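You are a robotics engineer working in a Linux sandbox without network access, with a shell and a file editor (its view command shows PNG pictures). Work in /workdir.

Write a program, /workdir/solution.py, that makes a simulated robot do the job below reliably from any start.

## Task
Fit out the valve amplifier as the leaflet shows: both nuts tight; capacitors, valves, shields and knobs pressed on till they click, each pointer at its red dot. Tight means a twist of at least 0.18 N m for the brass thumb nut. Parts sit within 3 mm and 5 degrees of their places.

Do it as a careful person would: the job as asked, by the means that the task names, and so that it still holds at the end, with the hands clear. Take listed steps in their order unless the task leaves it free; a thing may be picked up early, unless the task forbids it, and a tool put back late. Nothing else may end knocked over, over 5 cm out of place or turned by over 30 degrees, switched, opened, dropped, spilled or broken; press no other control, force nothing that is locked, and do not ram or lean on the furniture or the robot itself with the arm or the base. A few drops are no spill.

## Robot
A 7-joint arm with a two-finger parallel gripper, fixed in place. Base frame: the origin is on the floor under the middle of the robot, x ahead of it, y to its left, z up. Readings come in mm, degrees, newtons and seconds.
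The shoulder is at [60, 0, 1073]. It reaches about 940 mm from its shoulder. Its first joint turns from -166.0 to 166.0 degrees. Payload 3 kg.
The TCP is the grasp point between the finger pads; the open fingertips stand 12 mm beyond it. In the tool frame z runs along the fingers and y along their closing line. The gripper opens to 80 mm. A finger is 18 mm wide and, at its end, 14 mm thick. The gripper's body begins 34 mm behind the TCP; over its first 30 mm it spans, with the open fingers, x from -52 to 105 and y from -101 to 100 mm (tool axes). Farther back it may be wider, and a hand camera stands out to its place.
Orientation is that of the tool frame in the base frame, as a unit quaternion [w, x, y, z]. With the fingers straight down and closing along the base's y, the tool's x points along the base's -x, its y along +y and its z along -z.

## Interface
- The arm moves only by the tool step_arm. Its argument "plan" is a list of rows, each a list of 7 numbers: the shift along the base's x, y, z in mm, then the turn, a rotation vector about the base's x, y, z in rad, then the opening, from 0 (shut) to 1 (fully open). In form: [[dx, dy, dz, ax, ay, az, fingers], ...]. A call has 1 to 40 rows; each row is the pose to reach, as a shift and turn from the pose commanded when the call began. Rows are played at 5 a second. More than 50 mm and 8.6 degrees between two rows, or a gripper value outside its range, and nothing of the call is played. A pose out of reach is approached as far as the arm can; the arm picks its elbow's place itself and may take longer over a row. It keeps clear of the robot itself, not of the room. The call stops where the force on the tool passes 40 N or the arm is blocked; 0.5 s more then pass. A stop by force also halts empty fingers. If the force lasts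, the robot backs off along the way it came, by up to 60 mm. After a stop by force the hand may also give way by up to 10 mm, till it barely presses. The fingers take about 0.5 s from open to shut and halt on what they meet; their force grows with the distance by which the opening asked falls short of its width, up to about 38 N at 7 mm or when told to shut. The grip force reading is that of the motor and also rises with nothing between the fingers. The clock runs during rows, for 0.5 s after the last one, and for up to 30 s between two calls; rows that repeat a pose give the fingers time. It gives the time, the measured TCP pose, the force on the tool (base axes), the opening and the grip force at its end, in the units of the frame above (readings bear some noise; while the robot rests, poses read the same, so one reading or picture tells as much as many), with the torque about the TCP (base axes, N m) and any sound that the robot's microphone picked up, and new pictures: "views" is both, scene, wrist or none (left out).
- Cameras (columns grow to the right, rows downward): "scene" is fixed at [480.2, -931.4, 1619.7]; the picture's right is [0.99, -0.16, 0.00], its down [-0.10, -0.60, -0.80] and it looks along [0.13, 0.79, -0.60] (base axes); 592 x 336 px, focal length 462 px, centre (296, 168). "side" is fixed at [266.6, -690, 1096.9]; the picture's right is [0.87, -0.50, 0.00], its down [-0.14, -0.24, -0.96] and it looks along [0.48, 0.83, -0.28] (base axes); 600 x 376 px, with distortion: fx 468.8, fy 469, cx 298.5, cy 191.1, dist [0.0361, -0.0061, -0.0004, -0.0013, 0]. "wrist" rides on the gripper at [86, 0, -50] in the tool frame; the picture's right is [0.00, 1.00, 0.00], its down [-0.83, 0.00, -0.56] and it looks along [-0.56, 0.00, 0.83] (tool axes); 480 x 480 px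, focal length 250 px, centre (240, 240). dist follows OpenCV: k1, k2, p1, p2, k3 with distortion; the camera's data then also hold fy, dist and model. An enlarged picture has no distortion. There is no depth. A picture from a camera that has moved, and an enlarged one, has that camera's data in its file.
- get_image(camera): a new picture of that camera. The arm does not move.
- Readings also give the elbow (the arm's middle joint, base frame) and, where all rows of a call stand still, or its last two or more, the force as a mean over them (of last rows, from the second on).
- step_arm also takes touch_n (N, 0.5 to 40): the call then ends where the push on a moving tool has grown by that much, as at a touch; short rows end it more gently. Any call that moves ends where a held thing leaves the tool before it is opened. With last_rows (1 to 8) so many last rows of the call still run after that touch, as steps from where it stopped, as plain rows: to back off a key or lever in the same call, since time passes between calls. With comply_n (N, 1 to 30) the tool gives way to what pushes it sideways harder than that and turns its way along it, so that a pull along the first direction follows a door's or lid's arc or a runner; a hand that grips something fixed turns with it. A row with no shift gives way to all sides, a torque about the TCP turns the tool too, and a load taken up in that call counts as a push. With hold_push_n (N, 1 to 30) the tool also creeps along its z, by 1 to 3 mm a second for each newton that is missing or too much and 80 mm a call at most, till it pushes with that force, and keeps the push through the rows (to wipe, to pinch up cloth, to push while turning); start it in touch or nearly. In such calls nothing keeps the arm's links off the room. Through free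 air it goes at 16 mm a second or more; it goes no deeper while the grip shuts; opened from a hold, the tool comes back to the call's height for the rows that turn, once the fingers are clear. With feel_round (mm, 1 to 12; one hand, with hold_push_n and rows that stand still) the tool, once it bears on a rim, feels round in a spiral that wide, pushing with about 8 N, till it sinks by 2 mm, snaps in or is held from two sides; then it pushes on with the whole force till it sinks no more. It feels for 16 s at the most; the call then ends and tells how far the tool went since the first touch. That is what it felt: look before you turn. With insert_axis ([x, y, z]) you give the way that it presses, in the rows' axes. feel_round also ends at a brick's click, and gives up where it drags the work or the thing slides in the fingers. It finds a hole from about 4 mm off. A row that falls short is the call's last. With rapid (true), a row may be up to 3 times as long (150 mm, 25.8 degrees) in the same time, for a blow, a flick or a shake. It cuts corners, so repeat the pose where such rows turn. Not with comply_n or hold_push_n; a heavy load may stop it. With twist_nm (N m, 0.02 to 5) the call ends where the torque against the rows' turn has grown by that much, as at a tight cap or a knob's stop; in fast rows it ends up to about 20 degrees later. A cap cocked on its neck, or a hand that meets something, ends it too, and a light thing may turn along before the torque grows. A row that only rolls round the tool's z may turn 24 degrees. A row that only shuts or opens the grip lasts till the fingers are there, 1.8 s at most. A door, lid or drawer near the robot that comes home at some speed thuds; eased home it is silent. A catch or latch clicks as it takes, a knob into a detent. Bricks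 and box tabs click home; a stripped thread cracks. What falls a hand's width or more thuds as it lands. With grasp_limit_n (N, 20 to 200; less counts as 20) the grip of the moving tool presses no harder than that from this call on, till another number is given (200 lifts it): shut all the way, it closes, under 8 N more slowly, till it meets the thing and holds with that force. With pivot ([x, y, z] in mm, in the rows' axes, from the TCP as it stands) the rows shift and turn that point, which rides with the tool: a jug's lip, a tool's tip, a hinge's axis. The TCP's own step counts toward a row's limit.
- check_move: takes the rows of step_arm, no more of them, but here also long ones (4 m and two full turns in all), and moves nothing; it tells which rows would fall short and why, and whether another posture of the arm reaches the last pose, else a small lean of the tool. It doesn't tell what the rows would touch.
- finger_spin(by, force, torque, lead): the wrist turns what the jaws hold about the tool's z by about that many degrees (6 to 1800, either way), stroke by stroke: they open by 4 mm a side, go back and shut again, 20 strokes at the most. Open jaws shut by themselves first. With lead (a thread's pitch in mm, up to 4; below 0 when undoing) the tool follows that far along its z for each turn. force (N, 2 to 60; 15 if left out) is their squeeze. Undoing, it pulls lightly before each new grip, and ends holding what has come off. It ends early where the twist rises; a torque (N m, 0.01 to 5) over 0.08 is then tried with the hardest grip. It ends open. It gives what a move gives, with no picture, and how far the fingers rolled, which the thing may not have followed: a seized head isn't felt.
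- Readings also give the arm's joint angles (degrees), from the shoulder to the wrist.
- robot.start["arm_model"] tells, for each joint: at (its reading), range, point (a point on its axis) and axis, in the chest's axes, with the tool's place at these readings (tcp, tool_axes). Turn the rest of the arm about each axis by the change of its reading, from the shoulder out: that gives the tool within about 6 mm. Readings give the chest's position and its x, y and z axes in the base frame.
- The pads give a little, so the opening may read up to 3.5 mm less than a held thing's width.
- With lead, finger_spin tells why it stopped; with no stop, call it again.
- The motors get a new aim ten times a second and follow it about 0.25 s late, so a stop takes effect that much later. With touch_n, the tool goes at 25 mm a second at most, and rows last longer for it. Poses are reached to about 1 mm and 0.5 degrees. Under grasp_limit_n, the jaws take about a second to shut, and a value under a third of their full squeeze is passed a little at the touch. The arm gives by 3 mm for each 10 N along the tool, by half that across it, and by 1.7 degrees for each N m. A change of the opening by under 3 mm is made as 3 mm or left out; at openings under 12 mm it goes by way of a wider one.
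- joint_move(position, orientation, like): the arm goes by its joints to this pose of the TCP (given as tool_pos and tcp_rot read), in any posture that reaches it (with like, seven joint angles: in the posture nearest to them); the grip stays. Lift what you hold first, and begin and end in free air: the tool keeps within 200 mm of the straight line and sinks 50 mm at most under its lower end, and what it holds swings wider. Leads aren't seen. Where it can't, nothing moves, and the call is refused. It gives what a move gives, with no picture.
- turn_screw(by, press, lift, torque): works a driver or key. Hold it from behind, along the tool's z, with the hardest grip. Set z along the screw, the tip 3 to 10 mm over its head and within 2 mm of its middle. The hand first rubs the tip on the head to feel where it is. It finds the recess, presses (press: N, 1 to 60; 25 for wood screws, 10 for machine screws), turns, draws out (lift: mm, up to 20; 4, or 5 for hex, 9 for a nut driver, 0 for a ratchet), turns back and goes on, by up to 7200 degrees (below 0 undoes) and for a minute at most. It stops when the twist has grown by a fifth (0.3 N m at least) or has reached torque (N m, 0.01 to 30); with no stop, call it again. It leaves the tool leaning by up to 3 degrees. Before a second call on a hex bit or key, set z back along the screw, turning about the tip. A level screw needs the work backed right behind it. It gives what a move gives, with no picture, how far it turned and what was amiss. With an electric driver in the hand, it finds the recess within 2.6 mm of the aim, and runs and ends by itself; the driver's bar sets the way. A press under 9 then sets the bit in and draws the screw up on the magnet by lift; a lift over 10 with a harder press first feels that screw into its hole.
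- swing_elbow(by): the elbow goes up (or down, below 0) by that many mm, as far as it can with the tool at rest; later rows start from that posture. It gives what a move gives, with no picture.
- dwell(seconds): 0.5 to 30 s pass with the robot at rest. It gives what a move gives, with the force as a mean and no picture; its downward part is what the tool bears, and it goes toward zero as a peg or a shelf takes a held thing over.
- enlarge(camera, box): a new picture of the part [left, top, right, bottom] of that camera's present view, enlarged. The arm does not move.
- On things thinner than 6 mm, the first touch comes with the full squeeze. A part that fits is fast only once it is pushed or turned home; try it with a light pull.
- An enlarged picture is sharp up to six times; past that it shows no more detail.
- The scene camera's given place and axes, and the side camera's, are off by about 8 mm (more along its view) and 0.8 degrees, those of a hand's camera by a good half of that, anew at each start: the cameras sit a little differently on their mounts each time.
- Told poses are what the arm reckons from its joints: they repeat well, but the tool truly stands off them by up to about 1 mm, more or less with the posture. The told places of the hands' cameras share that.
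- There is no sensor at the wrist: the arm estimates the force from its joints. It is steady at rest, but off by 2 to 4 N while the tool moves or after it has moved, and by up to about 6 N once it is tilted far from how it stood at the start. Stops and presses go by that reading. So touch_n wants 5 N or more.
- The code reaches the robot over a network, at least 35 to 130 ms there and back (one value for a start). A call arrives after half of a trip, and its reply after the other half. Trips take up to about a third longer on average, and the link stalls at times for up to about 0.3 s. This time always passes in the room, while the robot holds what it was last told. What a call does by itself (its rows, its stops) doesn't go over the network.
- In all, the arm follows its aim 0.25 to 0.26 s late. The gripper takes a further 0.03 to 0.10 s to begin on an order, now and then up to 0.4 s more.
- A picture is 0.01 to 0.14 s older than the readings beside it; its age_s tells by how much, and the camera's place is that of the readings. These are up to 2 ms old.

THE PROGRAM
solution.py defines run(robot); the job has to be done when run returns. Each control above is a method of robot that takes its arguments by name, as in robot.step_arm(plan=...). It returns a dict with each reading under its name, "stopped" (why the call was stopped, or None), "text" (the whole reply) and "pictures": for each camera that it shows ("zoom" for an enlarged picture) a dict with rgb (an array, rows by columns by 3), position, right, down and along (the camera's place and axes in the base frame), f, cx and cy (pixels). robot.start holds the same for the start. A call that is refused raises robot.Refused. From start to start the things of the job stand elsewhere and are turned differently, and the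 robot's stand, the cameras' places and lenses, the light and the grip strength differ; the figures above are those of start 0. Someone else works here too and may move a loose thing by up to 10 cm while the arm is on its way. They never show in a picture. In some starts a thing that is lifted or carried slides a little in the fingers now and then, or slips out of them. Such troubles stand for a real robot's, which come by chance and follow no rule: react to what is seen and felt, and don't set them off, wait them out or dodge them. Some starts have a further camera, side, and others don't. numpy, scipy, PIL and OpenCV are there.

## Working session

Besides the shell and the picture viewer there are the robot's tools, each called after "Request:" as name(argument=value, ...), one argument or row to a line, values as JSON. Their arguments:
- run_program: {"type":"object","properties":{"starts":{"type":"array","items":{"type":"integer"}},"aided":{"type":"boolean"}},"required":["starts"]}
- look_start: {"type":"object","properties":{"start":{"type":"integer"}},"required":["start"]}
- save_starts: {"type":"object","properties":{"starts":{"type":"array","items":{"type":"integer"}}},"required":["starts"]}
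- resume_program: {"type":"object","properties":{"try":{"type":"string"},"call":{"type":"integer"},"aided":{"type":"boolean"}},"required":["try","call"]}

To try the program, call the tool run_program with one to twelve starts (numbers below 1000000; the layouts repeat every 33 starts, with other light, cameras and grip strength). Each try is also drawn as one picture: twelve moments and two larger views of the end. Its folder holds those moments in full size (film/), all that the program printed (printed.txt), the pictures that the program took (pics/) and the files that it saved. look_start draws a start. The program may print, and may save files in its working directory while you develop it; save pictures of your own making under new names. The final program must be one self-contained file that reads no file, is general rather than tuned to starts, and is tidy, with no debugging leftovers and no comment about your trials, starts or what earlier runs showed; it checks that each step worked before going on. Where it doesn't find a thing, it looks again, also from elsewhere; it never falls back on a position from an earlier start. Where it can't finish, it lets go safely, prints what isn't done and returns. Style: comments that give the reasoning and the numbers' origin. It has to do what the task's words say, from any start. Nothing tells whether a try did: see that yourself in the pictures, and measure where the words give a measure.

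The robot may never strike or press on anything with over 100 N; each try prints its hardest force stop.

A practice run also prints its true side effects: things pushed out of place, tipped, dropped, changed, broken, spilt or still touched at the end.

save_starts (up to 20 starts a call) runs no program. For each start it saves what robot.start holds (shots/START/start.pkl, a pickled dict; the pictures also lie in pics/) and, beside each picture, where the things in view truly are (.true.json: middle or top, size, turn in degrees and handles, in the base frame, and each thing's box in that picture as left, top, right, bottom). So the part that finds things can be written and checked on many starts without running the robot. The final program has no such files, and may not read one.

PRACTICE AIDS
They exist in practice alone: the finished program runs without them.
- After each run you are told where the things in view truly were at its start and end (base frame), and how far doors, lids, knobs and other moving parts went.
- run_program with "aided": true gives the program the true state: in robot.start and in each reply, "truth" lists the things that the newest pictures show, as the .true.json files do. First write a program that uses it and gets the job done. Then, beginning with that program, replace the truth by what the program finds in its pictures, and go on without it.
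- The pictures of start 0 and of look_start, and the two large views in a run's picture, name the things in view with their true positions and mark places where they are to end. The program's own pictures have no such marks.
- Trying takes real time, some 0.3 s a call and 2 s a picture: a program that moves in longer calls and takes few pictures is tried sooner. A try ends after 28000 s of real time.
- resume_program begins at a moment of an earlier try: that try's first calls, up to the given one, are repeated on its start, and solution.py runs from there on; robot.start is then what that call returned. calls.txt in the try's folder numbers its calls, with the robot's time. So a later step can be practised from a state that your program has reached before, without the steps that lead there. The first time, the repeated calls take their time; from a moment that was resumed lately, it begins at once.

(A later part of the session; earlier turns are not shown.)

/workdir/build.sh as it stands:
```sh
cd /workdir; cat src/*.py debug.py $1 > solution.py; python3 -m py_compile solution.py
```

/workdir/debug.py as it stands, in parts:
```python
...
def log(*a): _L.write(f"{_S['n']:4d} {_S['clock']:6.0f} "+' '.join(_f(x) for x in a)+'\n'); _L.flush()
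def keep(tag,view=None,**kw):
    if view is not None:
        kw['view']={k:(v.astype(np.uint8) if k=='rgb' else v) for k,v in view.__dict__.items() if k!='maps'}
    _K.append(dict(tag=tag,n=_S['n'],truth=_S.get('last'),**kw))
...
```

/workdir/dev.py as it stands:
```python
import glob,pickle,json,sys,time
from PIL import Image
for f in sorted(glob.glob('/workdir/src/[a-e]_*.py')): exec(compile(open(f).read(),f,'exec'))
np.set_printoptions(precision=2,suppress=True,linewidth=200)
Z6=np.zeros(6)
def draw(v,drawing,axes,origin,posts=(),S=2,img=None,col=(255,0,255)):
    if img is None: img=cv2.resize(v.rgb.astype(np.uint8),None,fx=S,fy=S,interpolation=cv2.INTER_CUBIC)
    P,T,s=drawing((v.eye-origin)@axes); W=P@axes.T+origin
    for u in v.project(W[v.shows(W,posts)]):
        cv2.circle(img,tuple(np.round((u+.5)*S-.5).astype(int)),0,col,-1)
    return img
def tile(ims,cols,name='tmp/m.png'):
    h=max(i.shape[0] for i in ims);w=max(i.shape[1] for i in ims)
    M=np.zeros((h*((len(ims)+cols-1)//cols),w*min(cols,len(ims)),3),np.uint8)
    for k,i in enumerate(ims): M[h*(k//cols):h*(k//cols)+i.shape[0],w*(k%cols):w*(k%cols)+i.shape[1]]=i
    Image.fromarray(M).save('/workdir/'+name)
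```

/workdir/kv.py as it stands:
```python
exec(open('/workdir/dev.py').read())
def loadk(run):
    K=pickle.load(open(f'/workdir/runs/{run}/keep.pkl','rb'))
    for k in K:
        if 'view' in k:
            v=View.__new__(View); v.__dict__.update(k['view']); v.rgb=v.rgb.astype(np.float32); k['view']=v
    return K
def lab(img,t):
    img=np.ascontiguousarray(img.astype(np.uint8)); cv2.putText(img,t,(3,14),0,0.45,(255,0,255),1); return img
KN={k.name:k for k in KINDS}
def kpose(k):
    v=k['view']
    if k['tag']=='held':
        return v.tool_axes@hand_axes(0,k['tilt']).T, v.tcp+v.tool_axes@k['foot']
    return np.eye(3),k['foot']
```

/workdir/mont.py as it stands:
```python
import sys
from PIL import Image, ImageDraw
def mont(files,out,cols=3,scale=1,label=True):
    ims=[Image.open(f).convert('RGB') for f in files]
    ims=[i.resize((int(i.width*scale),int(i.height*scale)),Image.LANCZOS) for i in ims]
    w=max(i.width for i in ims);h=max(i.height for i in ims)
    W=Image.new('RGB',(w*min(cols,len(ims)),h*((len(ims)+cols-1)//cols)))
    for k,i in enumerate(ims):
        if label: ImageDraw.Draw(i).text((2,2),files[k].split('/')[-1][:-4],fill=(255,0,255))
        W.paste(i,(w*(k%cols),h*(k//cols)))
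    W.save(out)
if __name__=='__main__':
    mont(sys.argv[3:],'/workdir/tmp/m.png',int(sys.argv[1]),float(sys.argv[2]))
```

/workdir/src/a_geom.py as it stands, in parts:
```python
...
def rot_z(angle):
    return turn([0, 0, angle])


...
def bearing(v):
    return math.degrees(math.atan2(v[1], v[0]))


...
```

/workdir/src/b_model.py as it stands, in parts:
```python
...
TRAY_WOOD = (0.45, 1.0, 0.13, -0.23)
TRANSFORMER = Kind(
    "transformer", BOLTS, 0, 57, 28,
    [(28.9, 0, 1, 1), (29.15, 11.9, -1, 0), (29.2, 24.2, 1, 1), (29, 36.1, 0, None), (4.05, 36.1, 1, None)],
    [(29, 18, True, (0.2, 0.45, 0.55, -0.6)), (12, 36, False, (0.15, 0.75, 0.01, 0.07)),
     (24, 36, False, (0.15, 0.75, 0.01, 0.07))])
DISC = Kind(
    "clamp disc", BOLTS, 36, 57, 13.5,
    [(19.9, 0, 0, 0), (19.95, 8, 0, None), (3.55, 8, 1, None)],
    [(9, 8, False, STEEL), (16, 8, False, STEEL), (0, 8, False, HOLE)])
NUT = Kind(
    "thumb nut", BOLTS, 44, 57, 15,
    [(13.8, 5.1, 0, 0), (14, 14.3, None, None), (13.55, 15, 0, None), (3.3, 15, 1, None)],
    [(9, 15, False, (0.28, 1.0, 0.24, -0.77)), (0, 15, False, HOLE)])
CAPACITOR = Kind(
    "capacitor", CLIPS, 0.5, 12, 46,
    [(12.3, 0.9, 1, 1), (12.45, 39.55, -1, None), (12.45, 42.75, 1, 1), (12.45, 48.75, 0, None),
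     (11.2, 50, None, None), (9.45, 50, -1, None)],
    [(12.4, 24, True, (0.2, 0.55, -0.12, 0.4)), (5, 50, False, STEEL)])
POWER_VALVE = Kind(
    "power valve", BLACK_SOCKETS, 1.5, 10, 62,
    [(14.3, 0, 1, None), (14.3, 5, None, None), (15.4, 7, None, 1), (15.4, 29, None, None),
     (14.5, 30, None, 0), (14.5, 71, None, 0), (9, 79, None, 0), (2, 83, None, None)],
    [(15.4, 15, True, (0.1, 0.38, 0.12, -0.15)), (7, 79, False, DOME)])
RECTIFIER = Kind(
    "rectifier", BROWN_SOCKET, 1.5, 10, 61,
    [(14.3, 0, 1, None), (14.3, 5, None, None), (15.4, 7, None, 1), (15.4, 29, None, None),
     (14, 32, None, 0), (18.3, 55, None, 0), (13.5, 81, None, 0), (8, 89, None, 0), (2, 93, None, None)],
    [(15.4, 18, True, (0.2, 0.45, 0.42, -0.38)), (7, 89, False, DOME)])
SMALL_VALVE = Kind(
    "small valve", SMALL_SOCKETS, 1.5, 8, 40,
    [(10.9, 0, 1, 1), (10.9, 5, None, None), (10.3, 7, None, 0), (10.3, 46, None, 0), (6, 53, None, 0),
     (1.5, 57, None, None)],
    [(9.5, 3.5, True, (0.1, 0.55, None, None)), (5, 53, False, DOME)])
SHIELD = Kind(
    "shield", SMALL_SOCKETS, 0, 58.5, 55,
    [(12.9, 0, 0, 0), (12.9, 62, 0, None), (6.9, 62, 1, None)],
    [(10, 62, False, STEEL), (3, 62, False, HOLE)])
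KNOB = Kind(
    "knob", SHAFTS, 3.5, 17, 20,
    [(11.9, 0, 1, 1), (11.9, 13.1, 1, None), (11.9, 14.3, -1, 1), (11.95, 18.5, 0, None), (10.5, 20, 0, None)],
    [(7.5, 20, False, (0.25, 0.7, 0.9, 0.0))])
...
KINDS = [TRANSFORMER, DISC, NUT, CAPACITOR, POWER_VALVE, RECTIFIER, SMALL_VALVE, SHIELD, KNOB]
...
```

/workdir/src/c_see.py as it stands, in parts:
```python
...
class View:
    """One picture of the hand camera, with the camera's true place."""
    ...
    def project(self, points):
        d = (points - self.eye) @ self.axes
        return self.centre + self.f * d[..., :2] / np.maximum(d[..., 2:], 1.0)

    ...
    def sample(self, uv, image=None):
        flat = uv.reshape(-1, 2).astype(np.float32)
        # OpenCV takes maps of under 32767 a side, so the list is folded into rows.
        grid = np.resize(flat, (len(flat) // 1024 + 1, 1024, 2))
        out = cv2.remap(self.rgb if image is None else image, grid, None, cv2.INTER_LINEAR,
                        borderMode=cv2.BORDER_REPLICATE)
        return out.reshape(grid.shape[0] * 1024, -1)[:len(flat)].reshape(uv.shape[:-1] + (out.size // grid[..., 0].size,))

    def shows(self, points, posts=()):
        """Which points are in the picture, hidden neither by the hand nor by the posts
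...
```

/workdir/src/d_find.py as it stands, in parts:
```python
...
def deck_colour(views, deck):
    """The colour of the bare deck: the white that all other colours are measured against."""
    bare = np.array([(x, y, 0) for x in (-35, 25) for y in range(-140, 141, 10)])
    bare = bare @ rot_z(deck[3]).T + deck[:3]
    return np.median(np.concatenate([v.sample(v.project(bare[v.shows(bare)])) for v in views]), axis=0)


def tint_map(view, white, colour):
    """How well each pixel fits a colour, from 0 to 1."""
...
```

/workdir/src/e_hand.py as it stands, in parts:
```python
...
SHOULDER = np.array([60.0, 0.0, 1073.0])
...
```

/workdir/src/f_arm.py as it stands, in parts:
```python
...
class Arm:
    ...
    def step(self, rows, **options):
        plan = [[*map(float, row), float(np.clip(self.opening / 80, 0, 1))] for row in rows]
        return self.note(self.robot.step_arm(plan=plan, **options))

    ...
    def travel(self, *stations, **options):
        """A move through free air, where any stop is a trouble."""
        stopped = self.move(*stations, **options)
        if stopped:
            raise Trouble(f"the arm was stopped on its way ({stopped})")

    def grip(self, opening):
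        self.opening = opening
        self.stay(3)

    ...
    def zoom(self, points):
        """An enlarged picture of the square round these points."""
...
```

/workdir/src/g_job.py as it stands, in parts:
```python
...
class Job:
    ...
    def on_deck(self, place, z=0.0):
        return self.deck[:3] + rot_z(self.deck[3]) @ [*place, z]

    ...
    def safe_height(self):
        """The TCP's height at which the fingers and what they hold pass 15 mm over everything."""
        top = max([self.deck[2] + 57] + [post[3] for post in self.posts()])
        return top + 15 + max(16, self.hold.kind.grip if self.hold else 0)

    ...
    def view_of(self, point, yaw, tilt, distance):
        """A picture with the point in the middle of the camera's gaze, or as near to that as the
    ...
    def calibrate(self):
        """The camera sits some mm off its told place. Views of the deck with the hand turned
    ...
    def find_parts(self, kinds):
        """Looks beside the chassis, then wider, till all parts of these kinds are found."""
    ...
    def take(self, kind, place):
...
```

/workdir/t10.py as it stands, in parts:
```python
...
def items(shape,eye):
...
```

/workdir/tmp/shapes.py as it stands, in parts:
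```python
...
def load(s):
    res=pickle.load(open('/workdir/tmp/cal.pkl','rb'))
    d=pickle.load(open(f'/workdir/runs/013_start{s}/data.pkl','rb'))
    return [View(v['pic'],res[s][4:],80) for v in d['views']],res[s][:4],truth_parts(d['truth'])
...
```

View /workdir/start0/pics/000_scene.png

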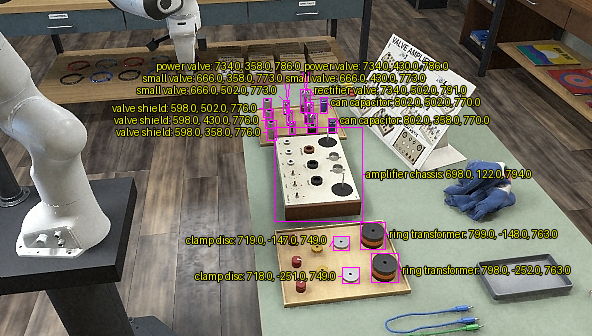

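View /workdir/start0/pics/000_side.png

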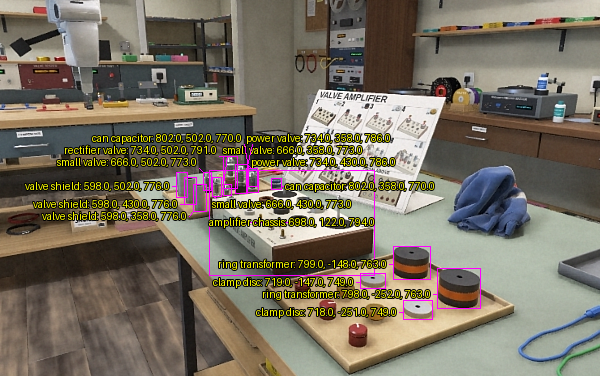

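```bash
cd /workdir && ls runs/017_start2/pics | head -20; grep -n -B1 -A3 "left the tool" runs/017_start*/raw.txt | cut -c1-330 | head -40; python3 -c "
import pickle
s=pickle.load(open('shots/0/start.pkl','rb'))
print(s.keys()); print(s['arm_model'])"
```

```text
000_scene.json
000_scene.png
000_side.json
000_side.png
000_wrist.json
000_wrist.png
001_wrist.json
001_wrist.png
002_wrist.json
002_wrist.png
004_wrist.json
004_wrist.png
005_wrist.json
005_wrist.png
007_wrist.json
007_wrist.png
009_wrist.json
009_wrist.png
010_wrist.json
010_wrist.png
runs/017_start1/raw.txt-19-19 64.5 step_arm {} [698.3, -93.2, 784.1] F[0.5, 0.4, -4.5] T[-0.06, -0.05, 0.04] g56.9 j[-4.3, 40.9, -4.2, 104.2, 4.8, 35.0, -8.3] []
runs/017_start1/raw.txt:20:20 66.0 step_arm {'views': 'wrist'} [698.3, -93.7, 871.3] F[0.9, -0.5, -1.4] T[0.06, 0.16, 0.18] g0.0 j[-3.8, 31.1, -5.0, 105.8, 3.8, 43.2, -7.8] ['stopped in row 5: the held thing left the tool; the commanded pose is now the measured one']
runs/017_start1/raw.txt-21-21 66.0 get_image {'camera': 'wrist'} None FNone TNone gNone jNone ['taken']
runs/017_start1/raw.txt-22-22 66.0 get_image {'camera': 'scene'} None FNone TNone gNone jNone ['taken']
runs/017_start1/raw.txt-23-23 67.6 step_arm {} [698.5, -93.6, 871.3] F[0.8, 0.1, -1.4] T[0.01, 0.18, 0.15] g60.3 j[-3.8, 31.1, -5.0, 105.7, 3.8, 43.2, -7.7] []
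--
runs/017_start1/raw.txt-130-130 388.3 step_arm {} [566.7, -198.2, 771.3] F[-0.2, 0.5, -1.0] T[0.01, 0.02, 0.0] g26.0 j[-9.5, 31.5, -10.4, 126.4, 14.3, 23.0, -15.4] []
runs/017_start1/raw.txt:131:131 389.8 step_arm {'views': 'wrist'} [566.6, -197.2, 864.1] F[0.1, -1.4, 0.8] T[0.2, -0.01, -0.06] g0.0 j[-5.7, 18.7, -15.1, 128.7, 8.3, 33.4, -10.8] ['stopped in row 5: the held thing left the tool; the commanded pose is now the measured one']
runs/017_start1/raw.txt-132-132 389.8 get_image {'camera': 'wrist'} None FNone TNone gNone jNone ['taken']
runs/017_start1/raw.txt-133-133 389.8 get_image {'camera': 'scene'} None FNone TNone gNone jNone ['taken']
runs/017_start1/raw.txt-134-134 391.5 step_arm {} [566.7, -197.3, 864.1] F[0.1, -1.3, 1.1] T[0.2, -0.01, -0.06] g59.8 j[-5.8, 18.8, -15.1, 128.7, 8.3, 33.4, -10.8] []
--
runs/017_start10/raw.txt-343-343 924.8 enlarge {'camera': 'wrist', 'box': [145, 158, 333, 346]} None FNone TNone gNone jNone ['2.55 times; it has an f, cx and cy of its own']
runs/017_start10/raw.txt:344:344 926.3 step_arm {'views': 'wrist'} [529.3, 501.9, 880.0] F[0.3, 0.7, -0.1] T[-0.06, 0.13, 0.1] g40.1 j[31.8, 38.3, 17.8, 93.8, -13.7, 50.2, 3.1] ['stopped in row 3: the held thing left the tool; the commanded pose is now the measured one']
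runs/017_start10/raw.txt-345-345 926.3 get_image {'camera': 'wrist'} None FNone TNone gNone jNone ['taken']
runs/017_start10/raw.txt-346-346 926.3 get_image {'camera': 'scene'} None FNone TNone gNone jNone ['taken']
runs/017_start10/raw.txt-347-347 929.7 step_arm {'views': 'wrist'} [639.9, 398.3, 1036.0] F[1.3, -0.2, -1.0] T[-0.09, 0.26, 0.1] g40.1 j[16.4, 31.4, 23.6, 82.0, -12.9, 69.0, -48.4] ['heard: thud, thud']
--
runs/017_start2/raw.txt-74-74 171.8 step_arm {} [673.1, -349.6, 769.3] F[0.5, 0.1, -1.1] T[0.05, 0.17, 0.03] g38.6 j[-3.9, 58.2, -32.5, 84.1, 36.9, 49.0, -24.4] []
runs/017_start2/raw.txt:75:75 173.7 step_arm {'views': 'wrist'} [673.6, -346.3, 880.7] F[-0.2, -1.0, -1.2] T[0.13, -0.03, 0.09] g0.0 j[0.5, 47.4, -38.3, 87.3, 32.6, 57.2, -22.5] ['heard: thud', 'stopped in row 8: the held thing left the tool; the commanded pose is now the measured one']
runs/017_start2/raw.txt-76-76 173.7 get_image {'camera': 'wrist'} None FNone TNone gNone jNone ['taken']
runs/017_start2/raw.txt-77-77 173.7 get_image {'camera': 'scene'} None FNone TNone gNone jNone ['taken']
runs/017_start2/raw.txt-78-78 175.3 step_arm {} [673.6, -346.1, 880.5] F[1.2, -0.2, -0.3] T[0.17, 0.12, 0.06] g60.0 j[0.5, 47.4, -38.3, 87.3, 32.6, 57.1, -22.4] []
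--
runs/017_start5/raw.txt-165-165 613.7 step_arm {} [707.6, 449.9, 801.5] F[-2.2, -2.7, 0.5] T[0.28, -0.19, -0.06] g23.8 j[31.2, 68.0, 7.2, 50.2, -8.0, 62.5, 8.1] []
runs/017_start5/raw.txt:166:166 616.7 step_arm {'views': 'wrist'} [694.5, 344.9, 912.3] F[-0.1, -1.3, 0.4] T[0.14, -0.02, -0.03] g0.0 j[22.4, 40.5, 7.8, 83.2, -5.7, 56.4, 3.6] ['heard: thud', 'stopped in row 12: the held thing left the tool; the commanded pose is now the measured one']
runs/017_start5/raw.txt-167-167 616.7 get_image {'camera': 'wrist'} None FNone TNone gNone jNone ['taken']
runs/017_start5/raw.txt-168-168 616.7 get_image {'camera': 'scene'} None FNone TNone gNone jNone ['taken']
runs/017_start5/raw.txt-169-169 618.7 step_arm {} [694.8, 344.8, 912.2] F[-0.2, -1.4, 0.5] T[0.18, -0.01, -0.04] g60.1 j[22.5, 40.6, 7.8, 83.0, -5.8, 56.6, 3.7] []
dict_keys(['stopped', 'text', 'clock', 'tool_pos', 'tcp_rot', 'wrist_force', 'ft_torque', 'finger_gap', 'gripper_force', 'joint angles', 'elbow', 'chest position', 'chest axes', 'pictures', 'arm_model'])
{'at': [44.83, -16.52, 0.34, 140.84, 0.05, 55.72, 44.95], 'range': [[-164.0, 164.0], [-99.0, 99.0], [-164.0, 164.0], [6.0, 174.0], [-164.0, 164.0], [-33.0, 179.0], [-209.0, 119.0]], 'point': [[60.0, 0.0, 0.0], [60.0, 0.0, 0.0], [-3.7, -63.4, 302.9], [52.0, -7.3, 326.4], [308.6, 250.4, 178.1], [308.6, 250.4, 178.1], [370.8, 312.7, 71.0]], 'axis': [[0.0, 0.0, 1.0], [-0.705, 0.7092, 0.0], [-0.2017, -0.2005, 0.9587], [-0.709, 0.7052, -0.0017], [0.5831, 0.585, -0.5637], [-0.7087, 0.7055, -0.001], [0.0003, -0.0011, -1.0]], 'slides': [False, False, False, False, False, False, False], 'tcp': [370.8, 312.6, -29.0], 'tool_axes': [[-1.0, -0.003, -0.0003], [-0.003, 1.0, -0.0011], [0.0003, -0.0011, -1.0]]}
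```

```bash
cd /workdir && ls runs/017_start2/pics/*.png | sed -n 11,16p; python3 mont.py 2 1.4 $(ls runs/017_start2/pics/*wrist.png | sed -n 9,12p); grep -c "commanded pose is now" runs/017_start2/raw.txt; grep -E "hold_push|finger_spin" runs/017_start2/raw.txt | cut -c1-420 | head -12
```

```text
runs/017_start2/pics/012_wrist.png
runs/017_start2/pics/014_wrist.png
runs/017_start2/pics/015_wrist.png
runs/017_start2/pics/017_wrist.png
runs/017_start2/pics/018_wrist.png
runs/017_start2/pics/020_wrist.png
7
112 293.5 finger_spin {'by': 1080, 'force': 20, 'torque': 0.25, 'lead': 1.0} [728.4, -101.8, 853.2] F[1.0, 0.3, -1.1] T[0.04, 0.24, 0.04] g41.6 j[16.6, 42.3, -29.4, 96.0, 26.1, 49.0, 110.4] ['fingers rolled: 1030.0', 'strokes: 7']
113 353.9 finger_spin {'by': 1080, 'force': 40, 'torque': 0.25, 'lead': 1.0} [728.6, -102.1, 850.5] F[0.3, -0.6, -0.2] T[0.15, 0.11, 0.11] g41.2 j[13.9, 41.4, -26.1, 96.6, 23.6, 47.4, 112.5] ['fingers rolled: 900.0', 'strokes: 6']
114 387.7 finger_spin {'by': 1080, 'force': 40, 'torque': 0.25, 'lead': 1.0} [727.8, -102.6, 850.4] F[-0.1, -0.8, -0.1] T[0.2, 0.15, 0.13] g40.7 j[-12.3, 37.7, 3.9, 97.8, -3.2, 44.3, -33.7] ['fingers rolled: 234.0', 'strokes: 4', 'stopped: the twist at the wrist rose to the torque asked for']
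141 487.2 finger_spin {'by': 1080, 'force': 20, 'torque': 0.25, 'lead': 1.0} [726.7, 128.1, 854.9] F[0.2, 0.6, -1.1] T[0.06, 0.11, 0.03] g40.9 j[28.0, 39.4, -19.6, 97.0, 17.4, 45.6, 114.9] ['fingers rolled: 1030.0', 'strokes: 7']
142 548.0 finger_spin {'by': 1080, 'force': 40, 'torque': 0.25, 'lead': 1.0} [726.4, 128.0, 852.4] F[-0.3, 0.6, -1.7] T[0.06, 0.1, 0.01] g40.7 j[28.3, 39.8, -19.9, 96.9, 17.5, 45.7, 115.5] ['fingers rolled: 900.0', 'strokes: 6']
143 581.8 finger_spin {'by': 1080, 'force': 40, 'torque': 0.25, 'lead': 1.0} [725.8, 127.9, 851.6] F[-0.2, -0.3, -0.9] T[0.19, 0.1, 0.13] g39.5 j[-1.9, 38.9, 14.6, 97.0, -12.9, 45.3, -52.5] ['fingers rolled: 209.0', 'strokes: 4', 'stopped: the twist at the wrist rose to the torque asked for']
170 621.2 step_arm {'insert_axis': [0, 0, -1], 'hold_push_n': 20} [733.2, -17.1, 847.9] F[3.1, -2.1, 18.9] T[0.24, 0.16, 0.02] g23.8 j[0.3, 37.4, -1.9, 98.8, 1.7, 42.9, 3.7] []
171 623.4 step_arm {'insert_axis': [0, 0, -1], 'hold_push_n': 30} [734.6, -17.6, 846.9] F[3.4, -1.7, 28.1] T[0.31, 0.21, 0.04] g23.9 j[0.1, 37.8, -1.8, 98.5, 1.8, 42.8, 3.5] []
172 630.7 step_arm {'insert_axis': [0, 0, -1], 'hold_push_n': 30, 'feel_round': 3} [733.4, -14.7, 836.9] F[-1.2, 2.9, 0.6] T[0.01, 0.04, 0.08] g23.9 j[3.0, 38.1, -4.0, 100.2, -1.7, 39.5, 6.2] ['the tool went since the first touch: [-1.4, 2.9, -9.7]', 'heard: snap', 'stopped in row 8: it sank and bears again, or is held from two sides; the commanded pose is now the measured one']
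190 660.4 step_arm {'insert_axis': [0, 0, -1], 'hold_push_n': 20} [731.6, 44.5, 848.9] F[0.8, 0.8, 19.4] T[0.31, 0.33, 0.09] g23.9 j[-4.2, 36.3, 8.1, 102.3, -2.6, 37.2, -34.9] []
191 662.5 step_arm {'insert_axis': [0, 0, -1], 'hold_push_n': 30} [734.3, 45.5, 846.8] F[4.1, 3.9, 28.4] T[0.32, 0.29, -0.01] g24.1 j[-4.2, 36.9, 8.2, 101.9, -2.5, 36.7, -34.9] []
192 676.9 step_arm {'insert_axis': [0, 0, -1], 'hold_push_n': 30, 'feel_round': 3} [729.1, 48.2, 840.8] F[0.9, -1.5, 0.0] T[0.36, 0.23, 0.16] g23.8 j[0.3, 35.6, 4.2, 105.7, -9.5, 30.9, -32.1] ['the tool went since the first touch: [-5.2, 2.7, -5.8]', 'stopped in row 8: it sank and bears again, or is held from two sides; the commanded pose is now the measured one']
```

View /workdir/tmp/m.png

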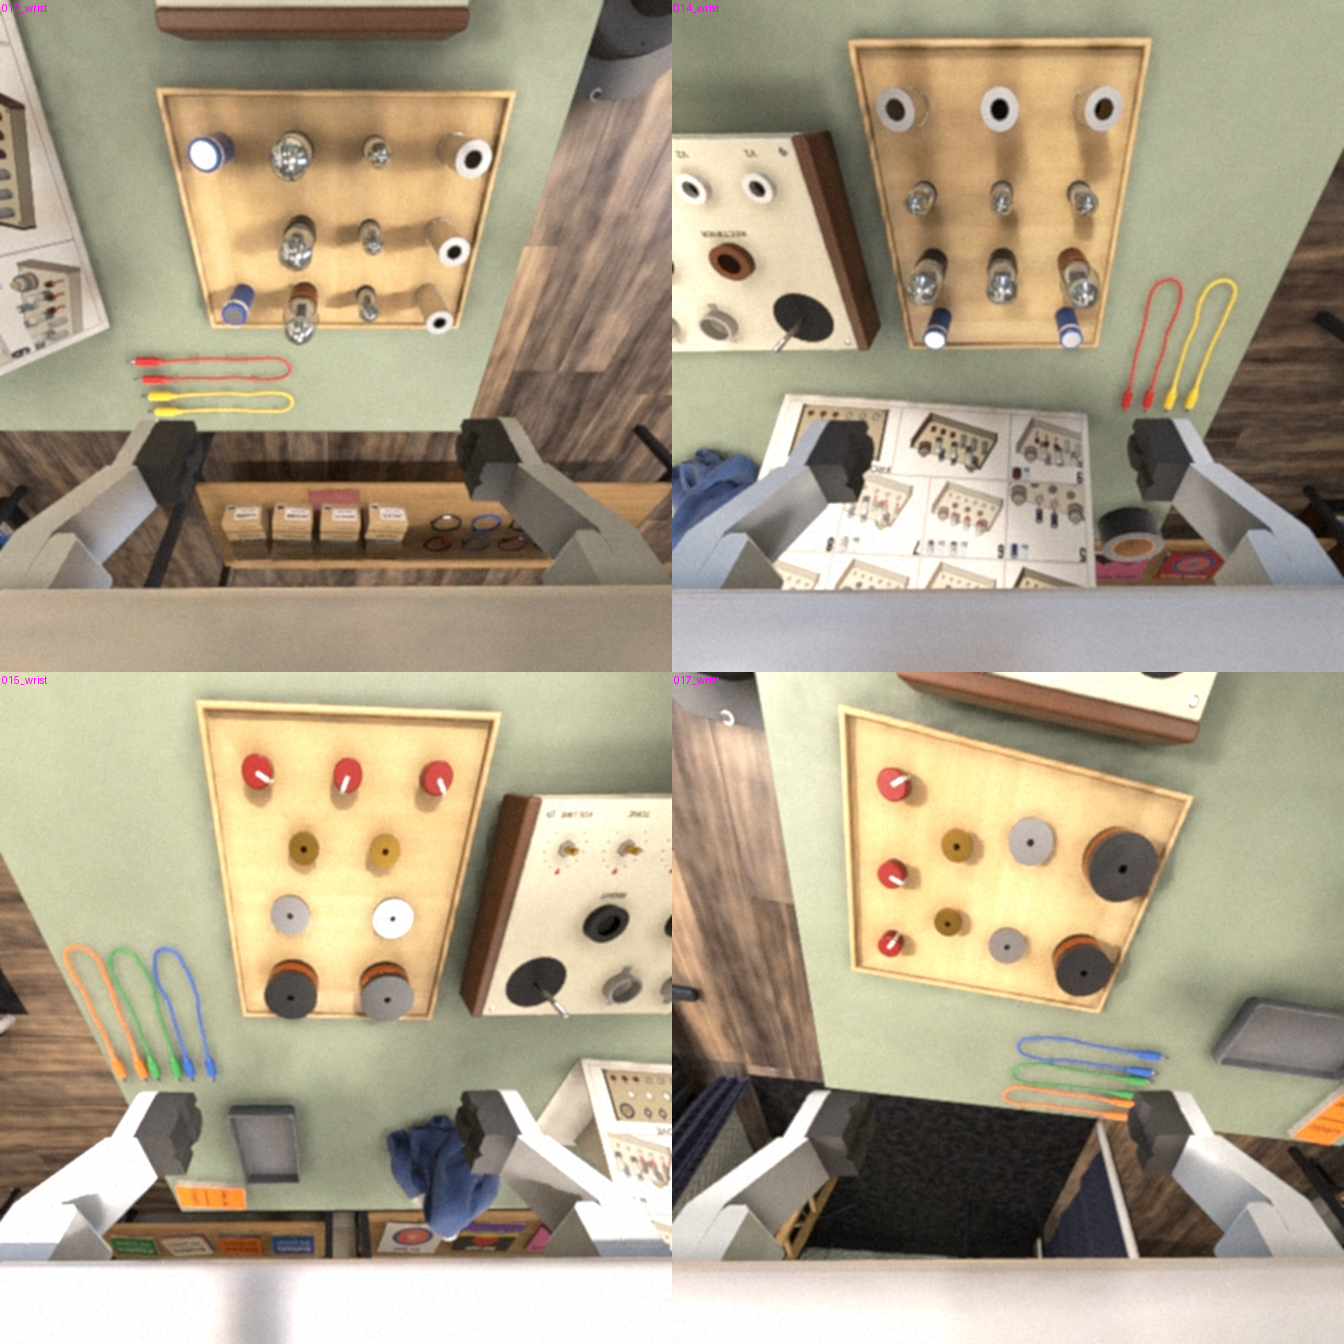

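```bash
cd /workdir && cat >> kv.py <<'E'
import re as _re
def nums(s): return [float(x) for x in _re.findall(r'-?\d+\.?\d*',s)]
def calib(run):
    for l in open(f'/workdir/runs/{run}/log.txt'):
        if 'calibrated' in l:
            n=nums(l[l.index('calibrated'):]); return np.array(n[:6]),np.array(n[6:10])
def pic(run,f,err,gap=80):
    j=json.load(open(f[:-4]+'.json')); j['rgb']=np.array(Image.open(f).convert('RGB')); return View(j,err,gap)
def wrist(run):
    err,deck=calib(run); return [pic(run,f,err) for f in sorted(glob.glob(f'/workdir/runs/{run}/pics/*_wrist.png'))],deck
E
cat runs/017_start2/pics/012_wrist.json; echo
cat > t11.py <<'E'
exec(open('/workdir/kv.py').read())
ims=[]
for run in ['017_start2','017_start1','017_start5','017_start10','014_start0']:
    V,deck=wrist(run); white=deck_colour(V[2:8],deck)
    for vs,side in ((V[8:10],320),(V[10:12],-320)):
        z=deck[2]-52+10
        mid=deck[:3]+rot_z(deck[3])@[-10,side,0]
        span=np.arange(-260,261,2.0)
        x,y=np.meshgrid(mid[0]+span,mid[1]+span,indexing='ij'); P=np.dstack([x,y,z+0*x])
        m=np.mean([v.sample(v.project(P),tint_map(v,white,TRAY_WOOD))[...,0]*v.shows(P) for v in vs],axis=0)
        mask=ndimage.binary_opening(ndimage.binary_fill_holes(m>0.3),iterations=4)
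        lb,n=ndimage.label(mask); k=np.bincount(lb.ravel())[1:].argmax()+1
        r=cv2.minAreaRect(P[lb==k][:,:2].astype(np.float32))
        print(run,side,np.round(r[0],1),np.round(r[1],1),round(r[2],1),deck)
        ims.append(lab(np.dstack([m*255,(lb==k)*100,m*255]),run))
tile(ims,4)
E
python3 t11.py
```

```text
{"position": [652.9, 218.9, 1085.9], "right": [-1.0, -0.0065, -0.0018], "down": [-0.0063, 0.8276, 0.5615], "along": [-0.0022, 0.5615, -0.8276], "f": 250.1, "cx": 240.0, "cy": 240.0, "age_s": 0.039}
017_start2 320 [650.2 331.7] [236. 296.] 90.0 [666.86  13.89 791.51   0.83]
017_start2 -320 [ 656.3 -296.2] [238.3 296.5] 88.5 [666.86  13.89 791.51   0.83]
017_start1 320 [648.  530.6] [442. 434.] 90.0 [613.42 171.52 791.62  -0.28]
017_start1 -320 [ 641.9 -170.4] [476. 440.] 90.0 [613.42 171.52 791.62  -0.28]
017_start5 320 [604.4 380.1] [237.1 297.5] 87.8 [601.35  62.43 791.02  -2.78]
017_start5 -320 [ 585.3 -273.7] [239.4 299.5] 88.3 [601.35  62.43 791.02  -2.78]
017_start10 320 [651.7 429.1] [236. 296.] 90.0 [685.69 108.26 791.31   6.47]
017_start10 -320 [ 670.1 -220.5] [297.3 238.7] 5.0 [685.69 108.26 791.31   6.47]
014_start0 320 [701.1 431.4] [292. 232.] 0.0 [698.28 123.2  791.09  -1.58]
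014_start0 -320 [ 702.6 -198.2] [234.8 294.5] 89.2 [698.28 123.2  791.09  -1.58]
```

View /workdir/tmp/m.png

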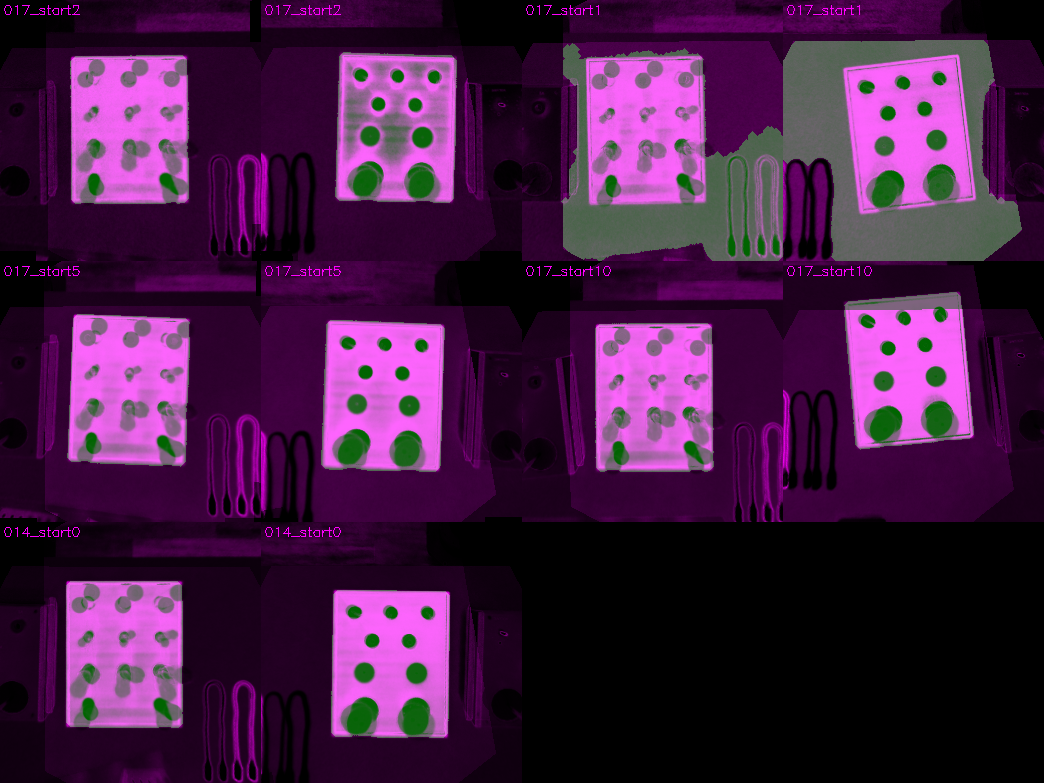

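```bash
cd /workdir && cat > tmp/a.py <<'E'
exec(open('/workdir/kv.py').read())
K=loadk('017_start5')
for k in K:
    if k['tag']=='trouble':
        i=K.index(k); 
        t=K[i+1]['truth']
        print(type(t))
        for e in (t if isinstance(t,list) else t.items()): print(e)
        break
E
python3 tmp/a.py | cut -c1-400; cat tmp/e2.py | head -30; cat runs/017_start5/printed.txt | tail -30 | cut -c1-300
```

```text
<class 'list'>
{'name': 'amplifier chassis', 'centre': [601.0, 64.0, 794.0], 'size': [344.0, 204.0, 109.0], 'yaw': -93.0, 'tilt': 0, 'foot_top_z': [740.0, 849.0]}
{'name': 'ring transformer', 'centre': [655.0, -53.0, 810.0], 'size': [58.0, 58.0, 36.0], 'yaw': -78.0, 'tilt': 0, 'foot_top_z': [792.0, 828.0]}
{'name': 'clamp disc', 'centre': [656.0, -53.0, 832.0], 'size': [40.0, 40.0, 8.0], 'yaw': -55.0, 'tilt': 0, 'foot_top_z': [828.0, 836.0]}
{'name': 'ring transformer', 'centre': [666.0, 176.0, 810.0], 'size': [58.0, 58.0, 36.0], 'yaw': -48.0, 'tilt': 0, 'foot_top_z': [792.0, 828.0]}
{'name': 'clamp disc', 'centre': [667.0, 176.0, 832.0], 'size': [40.0, 40.0, 8.0], 'yaw': -45.0, 'tilt': 0, 'foot_top_z': [828.0, 836.0]}
{'name': 'small valve', 'centre': [572.0, 454.0, 773.0], 'size': [21.0, 21.0, 57.0], 'yaw': -92.0, 'tilt': 0, 'foot_top_z': [745.0, 802.0]}
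{'name': 'valve shield', 'centre': [504.0, 457.0, 776.0], 'size': [26.0, 26.0, 62.0], 'yaw': -92.0, 'tilt': 0, 'foot_top_z': [745.0, 807.0]}
{'name': 'small valve', 'centre': [569.0, 382.0, 773.0], 'size': [21.0, 21.0, 57.0], 'yaw': -92.0, 'tilt': 0, 'foot_top_z': [745.0, 802.0]}
{'name': 'valve shield', 'centre': [501.0, 385.0, 776.0], 'size': [26.0, 26.0, 62.0], 'yaw': -92.0, 'tilt': 0, 'foot_top_z': [745.0, 807.0]}
{'name': 'small valve', 'centre': [567.0, 310.0, 773.0], 'size': [21.0, 21.0, 57.0], 'yaw': -92.0, 'tilt': 0, 'foot_top_z': [745.0, 802.0]}
{'name': 'valve shield', 'centre': [499.0, 313.0, 776.0], 'size': [26.0, 26.0, 62.0], 'yaw': -92.0, 'tilt': 0, 'foot_top_z': [745.0, 807.0]}
{'name': 'rectifier valve', 'centre': [640.0, 452.0, 791.0], 'size': [37.0, 37.0, 93.0], 'yaw': -92.0, 'tilt': 0, 'foot_top_z': [745.0, 838.0]}
{'name': 'power valve', 'centre': [637.0, 380.0, 786.0], 'size': [31.0, 31.0, 83.0], 'yaw': -92.0, 'tilt': 0, 'foot_top_z': [745.0, 828.0]}
{'name': 'power valve', 'centre': [634.0, 308.0, 786.0], 'size': [31.0, 31.0, 83.0], 'yaw': -92.0, 'tilt': 0, 'foot_top_z': [745.0, 828.0]}
{'name': 'can capacitor', 'centre': [714.0, 357.0, 758.0], 'size': [25.0, 25.0, 50.0], 'yaw': -159.0, 'tilt': 90, 'foot_top_z': [741.0, 774.0]}
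{'name': 'can capacitor', 'centre': [666.0, 30.0, 821.0], 'size': [25.0, 25.0, 50.0], 'yaw': -99.0, 'tilt': 7, 'foot_top_z': [795.0, 848.0]}
def _run(robot):
    job=Job(robot); arm=job.arm
    arm.mount_error=np.array([1.71,5.76,-7.57,-0.56,0.36,-0.12]); job.deck=np.array([666.86,13.89,791.51,0.83])
    arm.stay(1,views='wrist')
    foot=np.array([547.2,331,745.]); arm.opening=40
    arm.travel(np.r_[arm.tcp[:2],900]); arm.travel((foot+[0,0,155],0,0)); arm.travel((foot+[0,0,110],0,0),rest=2,views='wrist')
    c=np.zeros(3); t0=arm.view.tcp
    for d in [[0,0,-1.5]]*6+[[0,0,0]]*2+[[.3,0,0]]*4+[[0,-.5,0]]*3+[[-40,30,40],[40,-30,-40],[40,0,0],[-40,0,0]]:
        c=c+d; r=arm.step([[*d,0,0,0]]*3,views='wrist'); v=arm.view
        z=arm.zoom([foot+[x,y,z] for x in(-22,22) for y in(-22,22) for z in(0,62)])
        f,sh=align([z],SHIELD.drawing,level_pose,foot,(3,2,1,.6),[],[3,3,.05])
        log(d,'pos',r['tool_pos']-c-t0,'cam',v.tcp-c-t0,'rot',arm.lean[:2],arm.yaw,'camrot',Rotation.from_matrix(v.tool_axes@FINGERS_DOWN).as_rotvec(degrees=True),'seen',f-foot)
the arm was stopped on its way (stopped in row 12: the held thing left the tool; the commanded pose is now the measured one)
no capacitor is to be seen
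no capacitor is to be seen
no capacitor is to be seen
```

```bash
cd /workdir && cat > tmp/e3.py <<'E'
def _run(robot):
    job=Job(robot); arm=job.arm; rng=np.random.default_rng(int(robot.start['tool_pos'][0]*10))
    job.check_hold=lambda:None
    job.draw_within_reach=lambda *a:None
    globals()['spy']=lambda:None
    job.calibrate(); job.find_parts(KINDS)
    def shots(c,tag,dist=300,yaws=(-30,60)):
        for yaw in yaws:
            v=job.view_of(np.r_[c[:2],job.floor],yaw+bearing(c-SHOULDER),0,dist); keep(tag,view=v,deck=job.deck,white=job.white)
    for kind,tilt in [(KNOB,50),(NUT,50),(KNOB,0),(NUT,0),(KNOB,70),(DISC,0),(TRANSFORMER,0),(SHIELD,0),(SMALL_VALVE,0),(POWER_VALVE,0),(CAPACITOR,0),(RECTIFIER,0),(SHIELD,0),(SMALL_VALVE,0)]:
        try:
            job.take(kind,kind.places[0]); home=job.hold.home
            arm.travel(np.r_[arm.tcp[:2],job.safe_height()])
            if tilt: arm.travel((arm.tcp,arm.yaw,tilt))
            d=(job.deck[:3]-arm.tcp)*[1,1,0]; d=d/np.linalg.norm(d)*rng.uniform(0,8)
            arm.opening=2*kind.radius+20; arm.step([[*d*k,0,0,0] for k in (1,2,3,3,3,3,3)])
            log('dropped',kind.name,home)
        except Trouble as t:
            log('TROUBLE',t); home=arm.tcp
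        job.hold=None; arm.grip(80)
        shots(home,'drop '+kind.name)
        for e in _S['last']:
            if e['tilt']>3: log('   ',e['name'],e['centre'],e['yaw'],e['tilt'])
        for p in list(job.loose):
            if any(e['tilt']>3 and np.hypot(*(p.foot-e['centre'])[:2])<45 for e in _S['last']): job.loose.remove(p)
    seen={}
    for place in ((-10,320),(-10,-320)):
        c=job.on_deck(place); shots(c,'all',330,(-60,0,60,130))
        for k in _K[-4:]:
            for e in k['truth']:
                if e['tilt']>3: seen[(e['name'],round(e['centre'][0]/8),round(e['centre'][1]/8))]=e
    for e in seen.values():
        c=np.array(e['centre']); log('fallen',e)
        if c[2]<700: continue
        for yaw in (-50,40,130):
            v=job.view_of(c,yaw+bearing(c-SHOULDER),0,190)
            h=max(e['size'])/2+12
            z=arm.zoom([c+[x,y,0] for x in(-h,h) for y in(-h,h)]); keep('near',view=z,thing=e,deck=job.deck,white=job.white)
E
sh build.sh tmp/e3.py
```

```text
(no output)
```

Request:
run_program(
  starts=[5],
  aided=true,
)

```text
start 5: the program ran to its end; ended at 451 s after 179 calls; force stops 0; side effects: none; picture: runs/021_start5/film.png
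truly, at the start (base frame, mm): amplifier chassis middle [601.0, 64.0, 794.0], turned -93.0 degrees; ring transformer middle [684.0, -222.0, 763.0], turned -92.0 degrees; clamp disc middle [604.0, -220.0, 749.0], turned -92.0 degrees; ring transformer middle [680.0, -326.0, 763.0], turned -92.0 degrees; clamp disc middle [600.0, -323.0, 749.0], turned -92.0 degrees; small valve middle [572.0, 454.0, 773.0], turned -92.0 degrees; valve shield middle [504.0, 457.0, 776.0], turned -92.0 degrees; small valve middle [569.0, 382.0, 773.0], turned -92.0 degrees; valve shield middle [501.0, 385.0, 776.0], turned -92.0 degrees; small valve middle [567.0, 310.0, 773.0], turned -92.0 degrees; valve shield middle [499.0, 313.0, 776.0], turned -92.0 degrees; rectifier valve middle [640.0, 452.0, 791.0], turned -92.0 degrees; power valve middle [637.0, 380.0, 786.0], turned -92.0 degrees; power valve middle [634.0, 308.0, 786.0], turned -92.0 degrees; can capacitor middle [708.0, 449.0, 770.0], turned -92.0 degrees; can capacitor middle [702.0, 305.0, 770.0], turned -92.0 degrees
truly, at the end (base frame, mm): amplifier chassis middle [601.0, 64.0, 794.0], turned -93.0 degrees; ring transformer middle [683.0, -222.0, 763.0], turned -91.0 degrees; clamp disc middle [604.0, -219.0, 749.0], turned -88.0 degrees; ring transformer middle [680.0, -326.0, 763.0], turned -92.0 degrees; clamp disc middle [600.0, -323.0, 749.0], turned -92.0 degrees; small valve middle [572.0, 454.0, 773.0], turned -92.0 degrees; valve shield middle [504.0, 456.0, 776.0], turned -92.0 degrees; small valve middle [569.0, 382.0, 773.0], turned -92.0 degrees; valve shield middle [502.0, 385.0, 776.0], turned -92.0 degrees; small valve middle [566.0, 311.0, 773.0], turned -93.0 degrees; valve shield middle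 [488.0, 363.0, 762.0], turned 47.0 degrees; rectifier valve middle [640.0, 451.0, 791.0], turned -92.0 degrees; power valve middle [637.0, 380.0, 786.0], turned -92.0 degrees; power valve middle [634.0, 308.0, 786.0], turned -99.0 degrees; can capacitor middle [708.0, 449.0, 770.0], turned -92.0 degrees; can capacitor middle [702.0, 305.0, 770.0], turned -92.0 degrees
```

```bash
cd /workdir && grep -E "dropped|TROUBLE|HEARD|fallen|     [a-z]" runs/021_start5/log.txt | cut -c1-200
```

```text
  21     75 HEARD ['heard: thud']
  21     75 dropped knob [ 484.4 -196.6  744.3]
  33    104 HEARD ['heard: thud']
  33    104 dropped thumb nut [ 539.58 -234.6   743.55]
  45    131 HEARD ['heard: thud']
  45    131 dropped knob [ 481.85 -268.63  744.15]
  56    155 HEARD ['heard: thud']
  56    155 dropped thumb nut [ 537.22 -307.32  743.56]
  69    186 HEARD ['heard: thud']
  69    186 dropped knob [ 480.28 -340.81  743.59]
  79    211 TROUBLE the arm was stopped on its way (stopped in row 6: the held thing left the tool; the commanded pose is now the measured one)
  90    235 HEARD ['heard: thud']
  90    235 dropped transformer [ 684.02 -223.63  743.47]
 101    260 HEARD ['heard: thud']
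 101    260 dropped shield [498.74 311.3  744.16]
 104    268     valve shield [488.0, 363.0, 762.0] 47.00 83
 112    285 HEARD ['heard: thud']
 112    285 dropped small valve [566.75 308.68 744.13]
 115    293     valve shield [488.0, 363.0, 762.0] 47.00 83
 122    306 TROUBLE the arm was stopped on its way (stopped in row 5: the held thing left the tool; the commanded pose is now the measured one)
 125    315     valve shield [488.0, 363.0, 762.0] 47.00 83
 133    331 HEARD ['heard: thud']
 133    331 dropped capacitor [702.23 303.76 744.47]
 136    338     valve shield [488.0, 363.0, 762.0] 47.00 83
 144    355 HEARD ['heard: thud']
 144    355 dropped rectifier [639.88 450.02 744.39]
 147    363     valve shield [488.0, 363.0, 762.0] 47.00 83
 155    378 HEARD ['heard: thud']
 155    378 dropped shield [503.99 454.98 744.21]
 158    387     valve shield [488.0, 363.0, 762.0] 47.00 83
 162    395 TROUBLE the hand met something over the small valve
 165    405     valve shield [488.0, 363.0, 762.0] 47.00 83
 173    438 fallen {'name': 'valve shield', 'centre': [488.0, 363.0, 762.0], 'size': [26.0, 26.0, 62.0], 'yaw': 47.0, 'tilt': 83, 'foot_top_z': [743.0, 780.0]}
```

View /workdir/runs/021_start5/film.png

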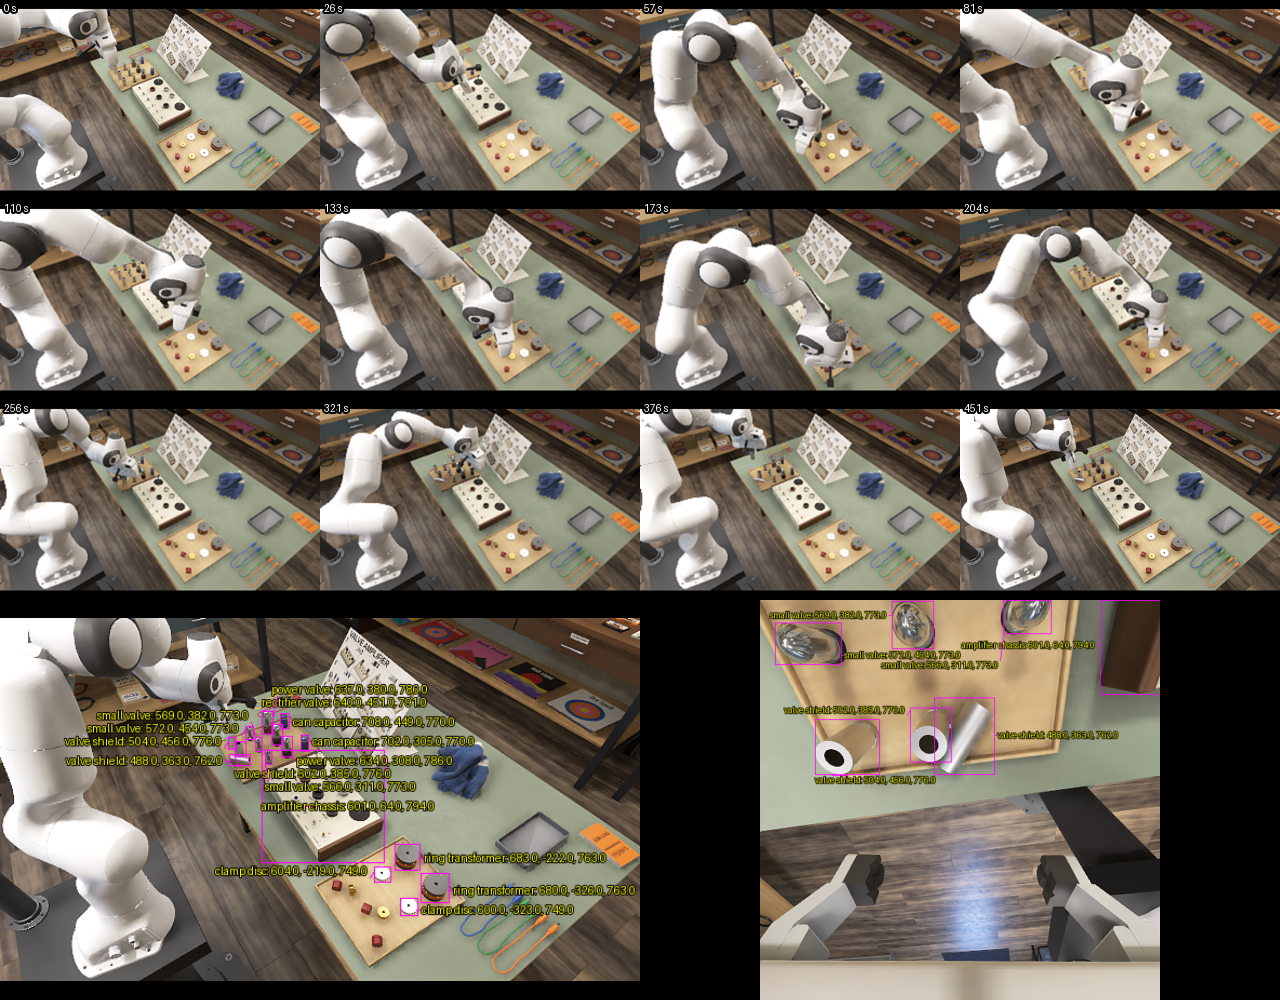

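```bash
cd /workdir && cat > tmp/a.py <<'E'
exec(open('/workdir/kv.py').read())
K=loadk('021_start5')
A=[k for k in K if k['tag']=='all']
for k in A[4:]: print([(e['name'],e['tilt']) for e in k['truth']])
N=[k for k in K if k['tag']=='near']
print([n['view'].rgb.shape for n in N])
tile([A[5]['view'].rgb.astype(np.uint8),A[6]['view'].rgb.astype(np.uint8),A[1]['view'].rgb.astype(np.uint8)]+[n['view'].rgb.astype(np.uint8) for n in N],3)
E
python3 tmp/a.py
```

```text
[('amplifier chassis', 0), ('ring transformer', 0), ('clamp disc', 0), ('ring transformer', 0), ('clamp disc', 0), ('small valve', 0), ('valve shield', 0), ('small valve', 0), ('valve shield', 0), ('small valve', 0), ('valve shield', 83), ('rectifier valve', 0), ('power valve', 0), ('power valve', 0), ('can capacitor', 0), ('can capacitor', 0)]
[('amplifier chassis', 0), ('ring transformer', 0), ('clamp disc', 0), ('ring transformer', 0), ('clamp disc', 0), ('small valve', 0), ('valve shield', 0), ('small valve', 0), ('valve shield', 0), ('small valve', 0), ('valve shield', 83), ('rectifier valve', 0), ('power valve', 0), ('power valve', 0), ('can capacitor', 0), ('can capacitor', 0)]
[('amplifier chassis', 0), ('ring transformer', 0), ('clamp disc', 0), ('ring transformer', 0), ('clamp disc', 0), ('small valve', 0), ('valve shield', 0), ('small valve', 0), ('valve shield', 0), ('small valve', 0), ('valve shield', 83), ('rectifier valve', 0), ('power valve', 0), ('power valve', 0), ('can capacitor', 0), ('can capacitor', 0)]
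[('amplifier chassis', 0), ('ring transformer', 0), ('clamp disc', 0), ('ring transformer', 0), ('clamp disc', 0), ('small valve', 0), ('valve shield', 0), ('small valve', 0), ('valve shield', 0), ('small valve', 0), ('valve shield', 83), ('rectifier valve', 0), ('power valve', 0), ('power valve', 0), ('can capacitor', 0), ('can capacitor', 0)]
[(480, 480, 3), (480, 480, 3), (480, 480, 3)]
```

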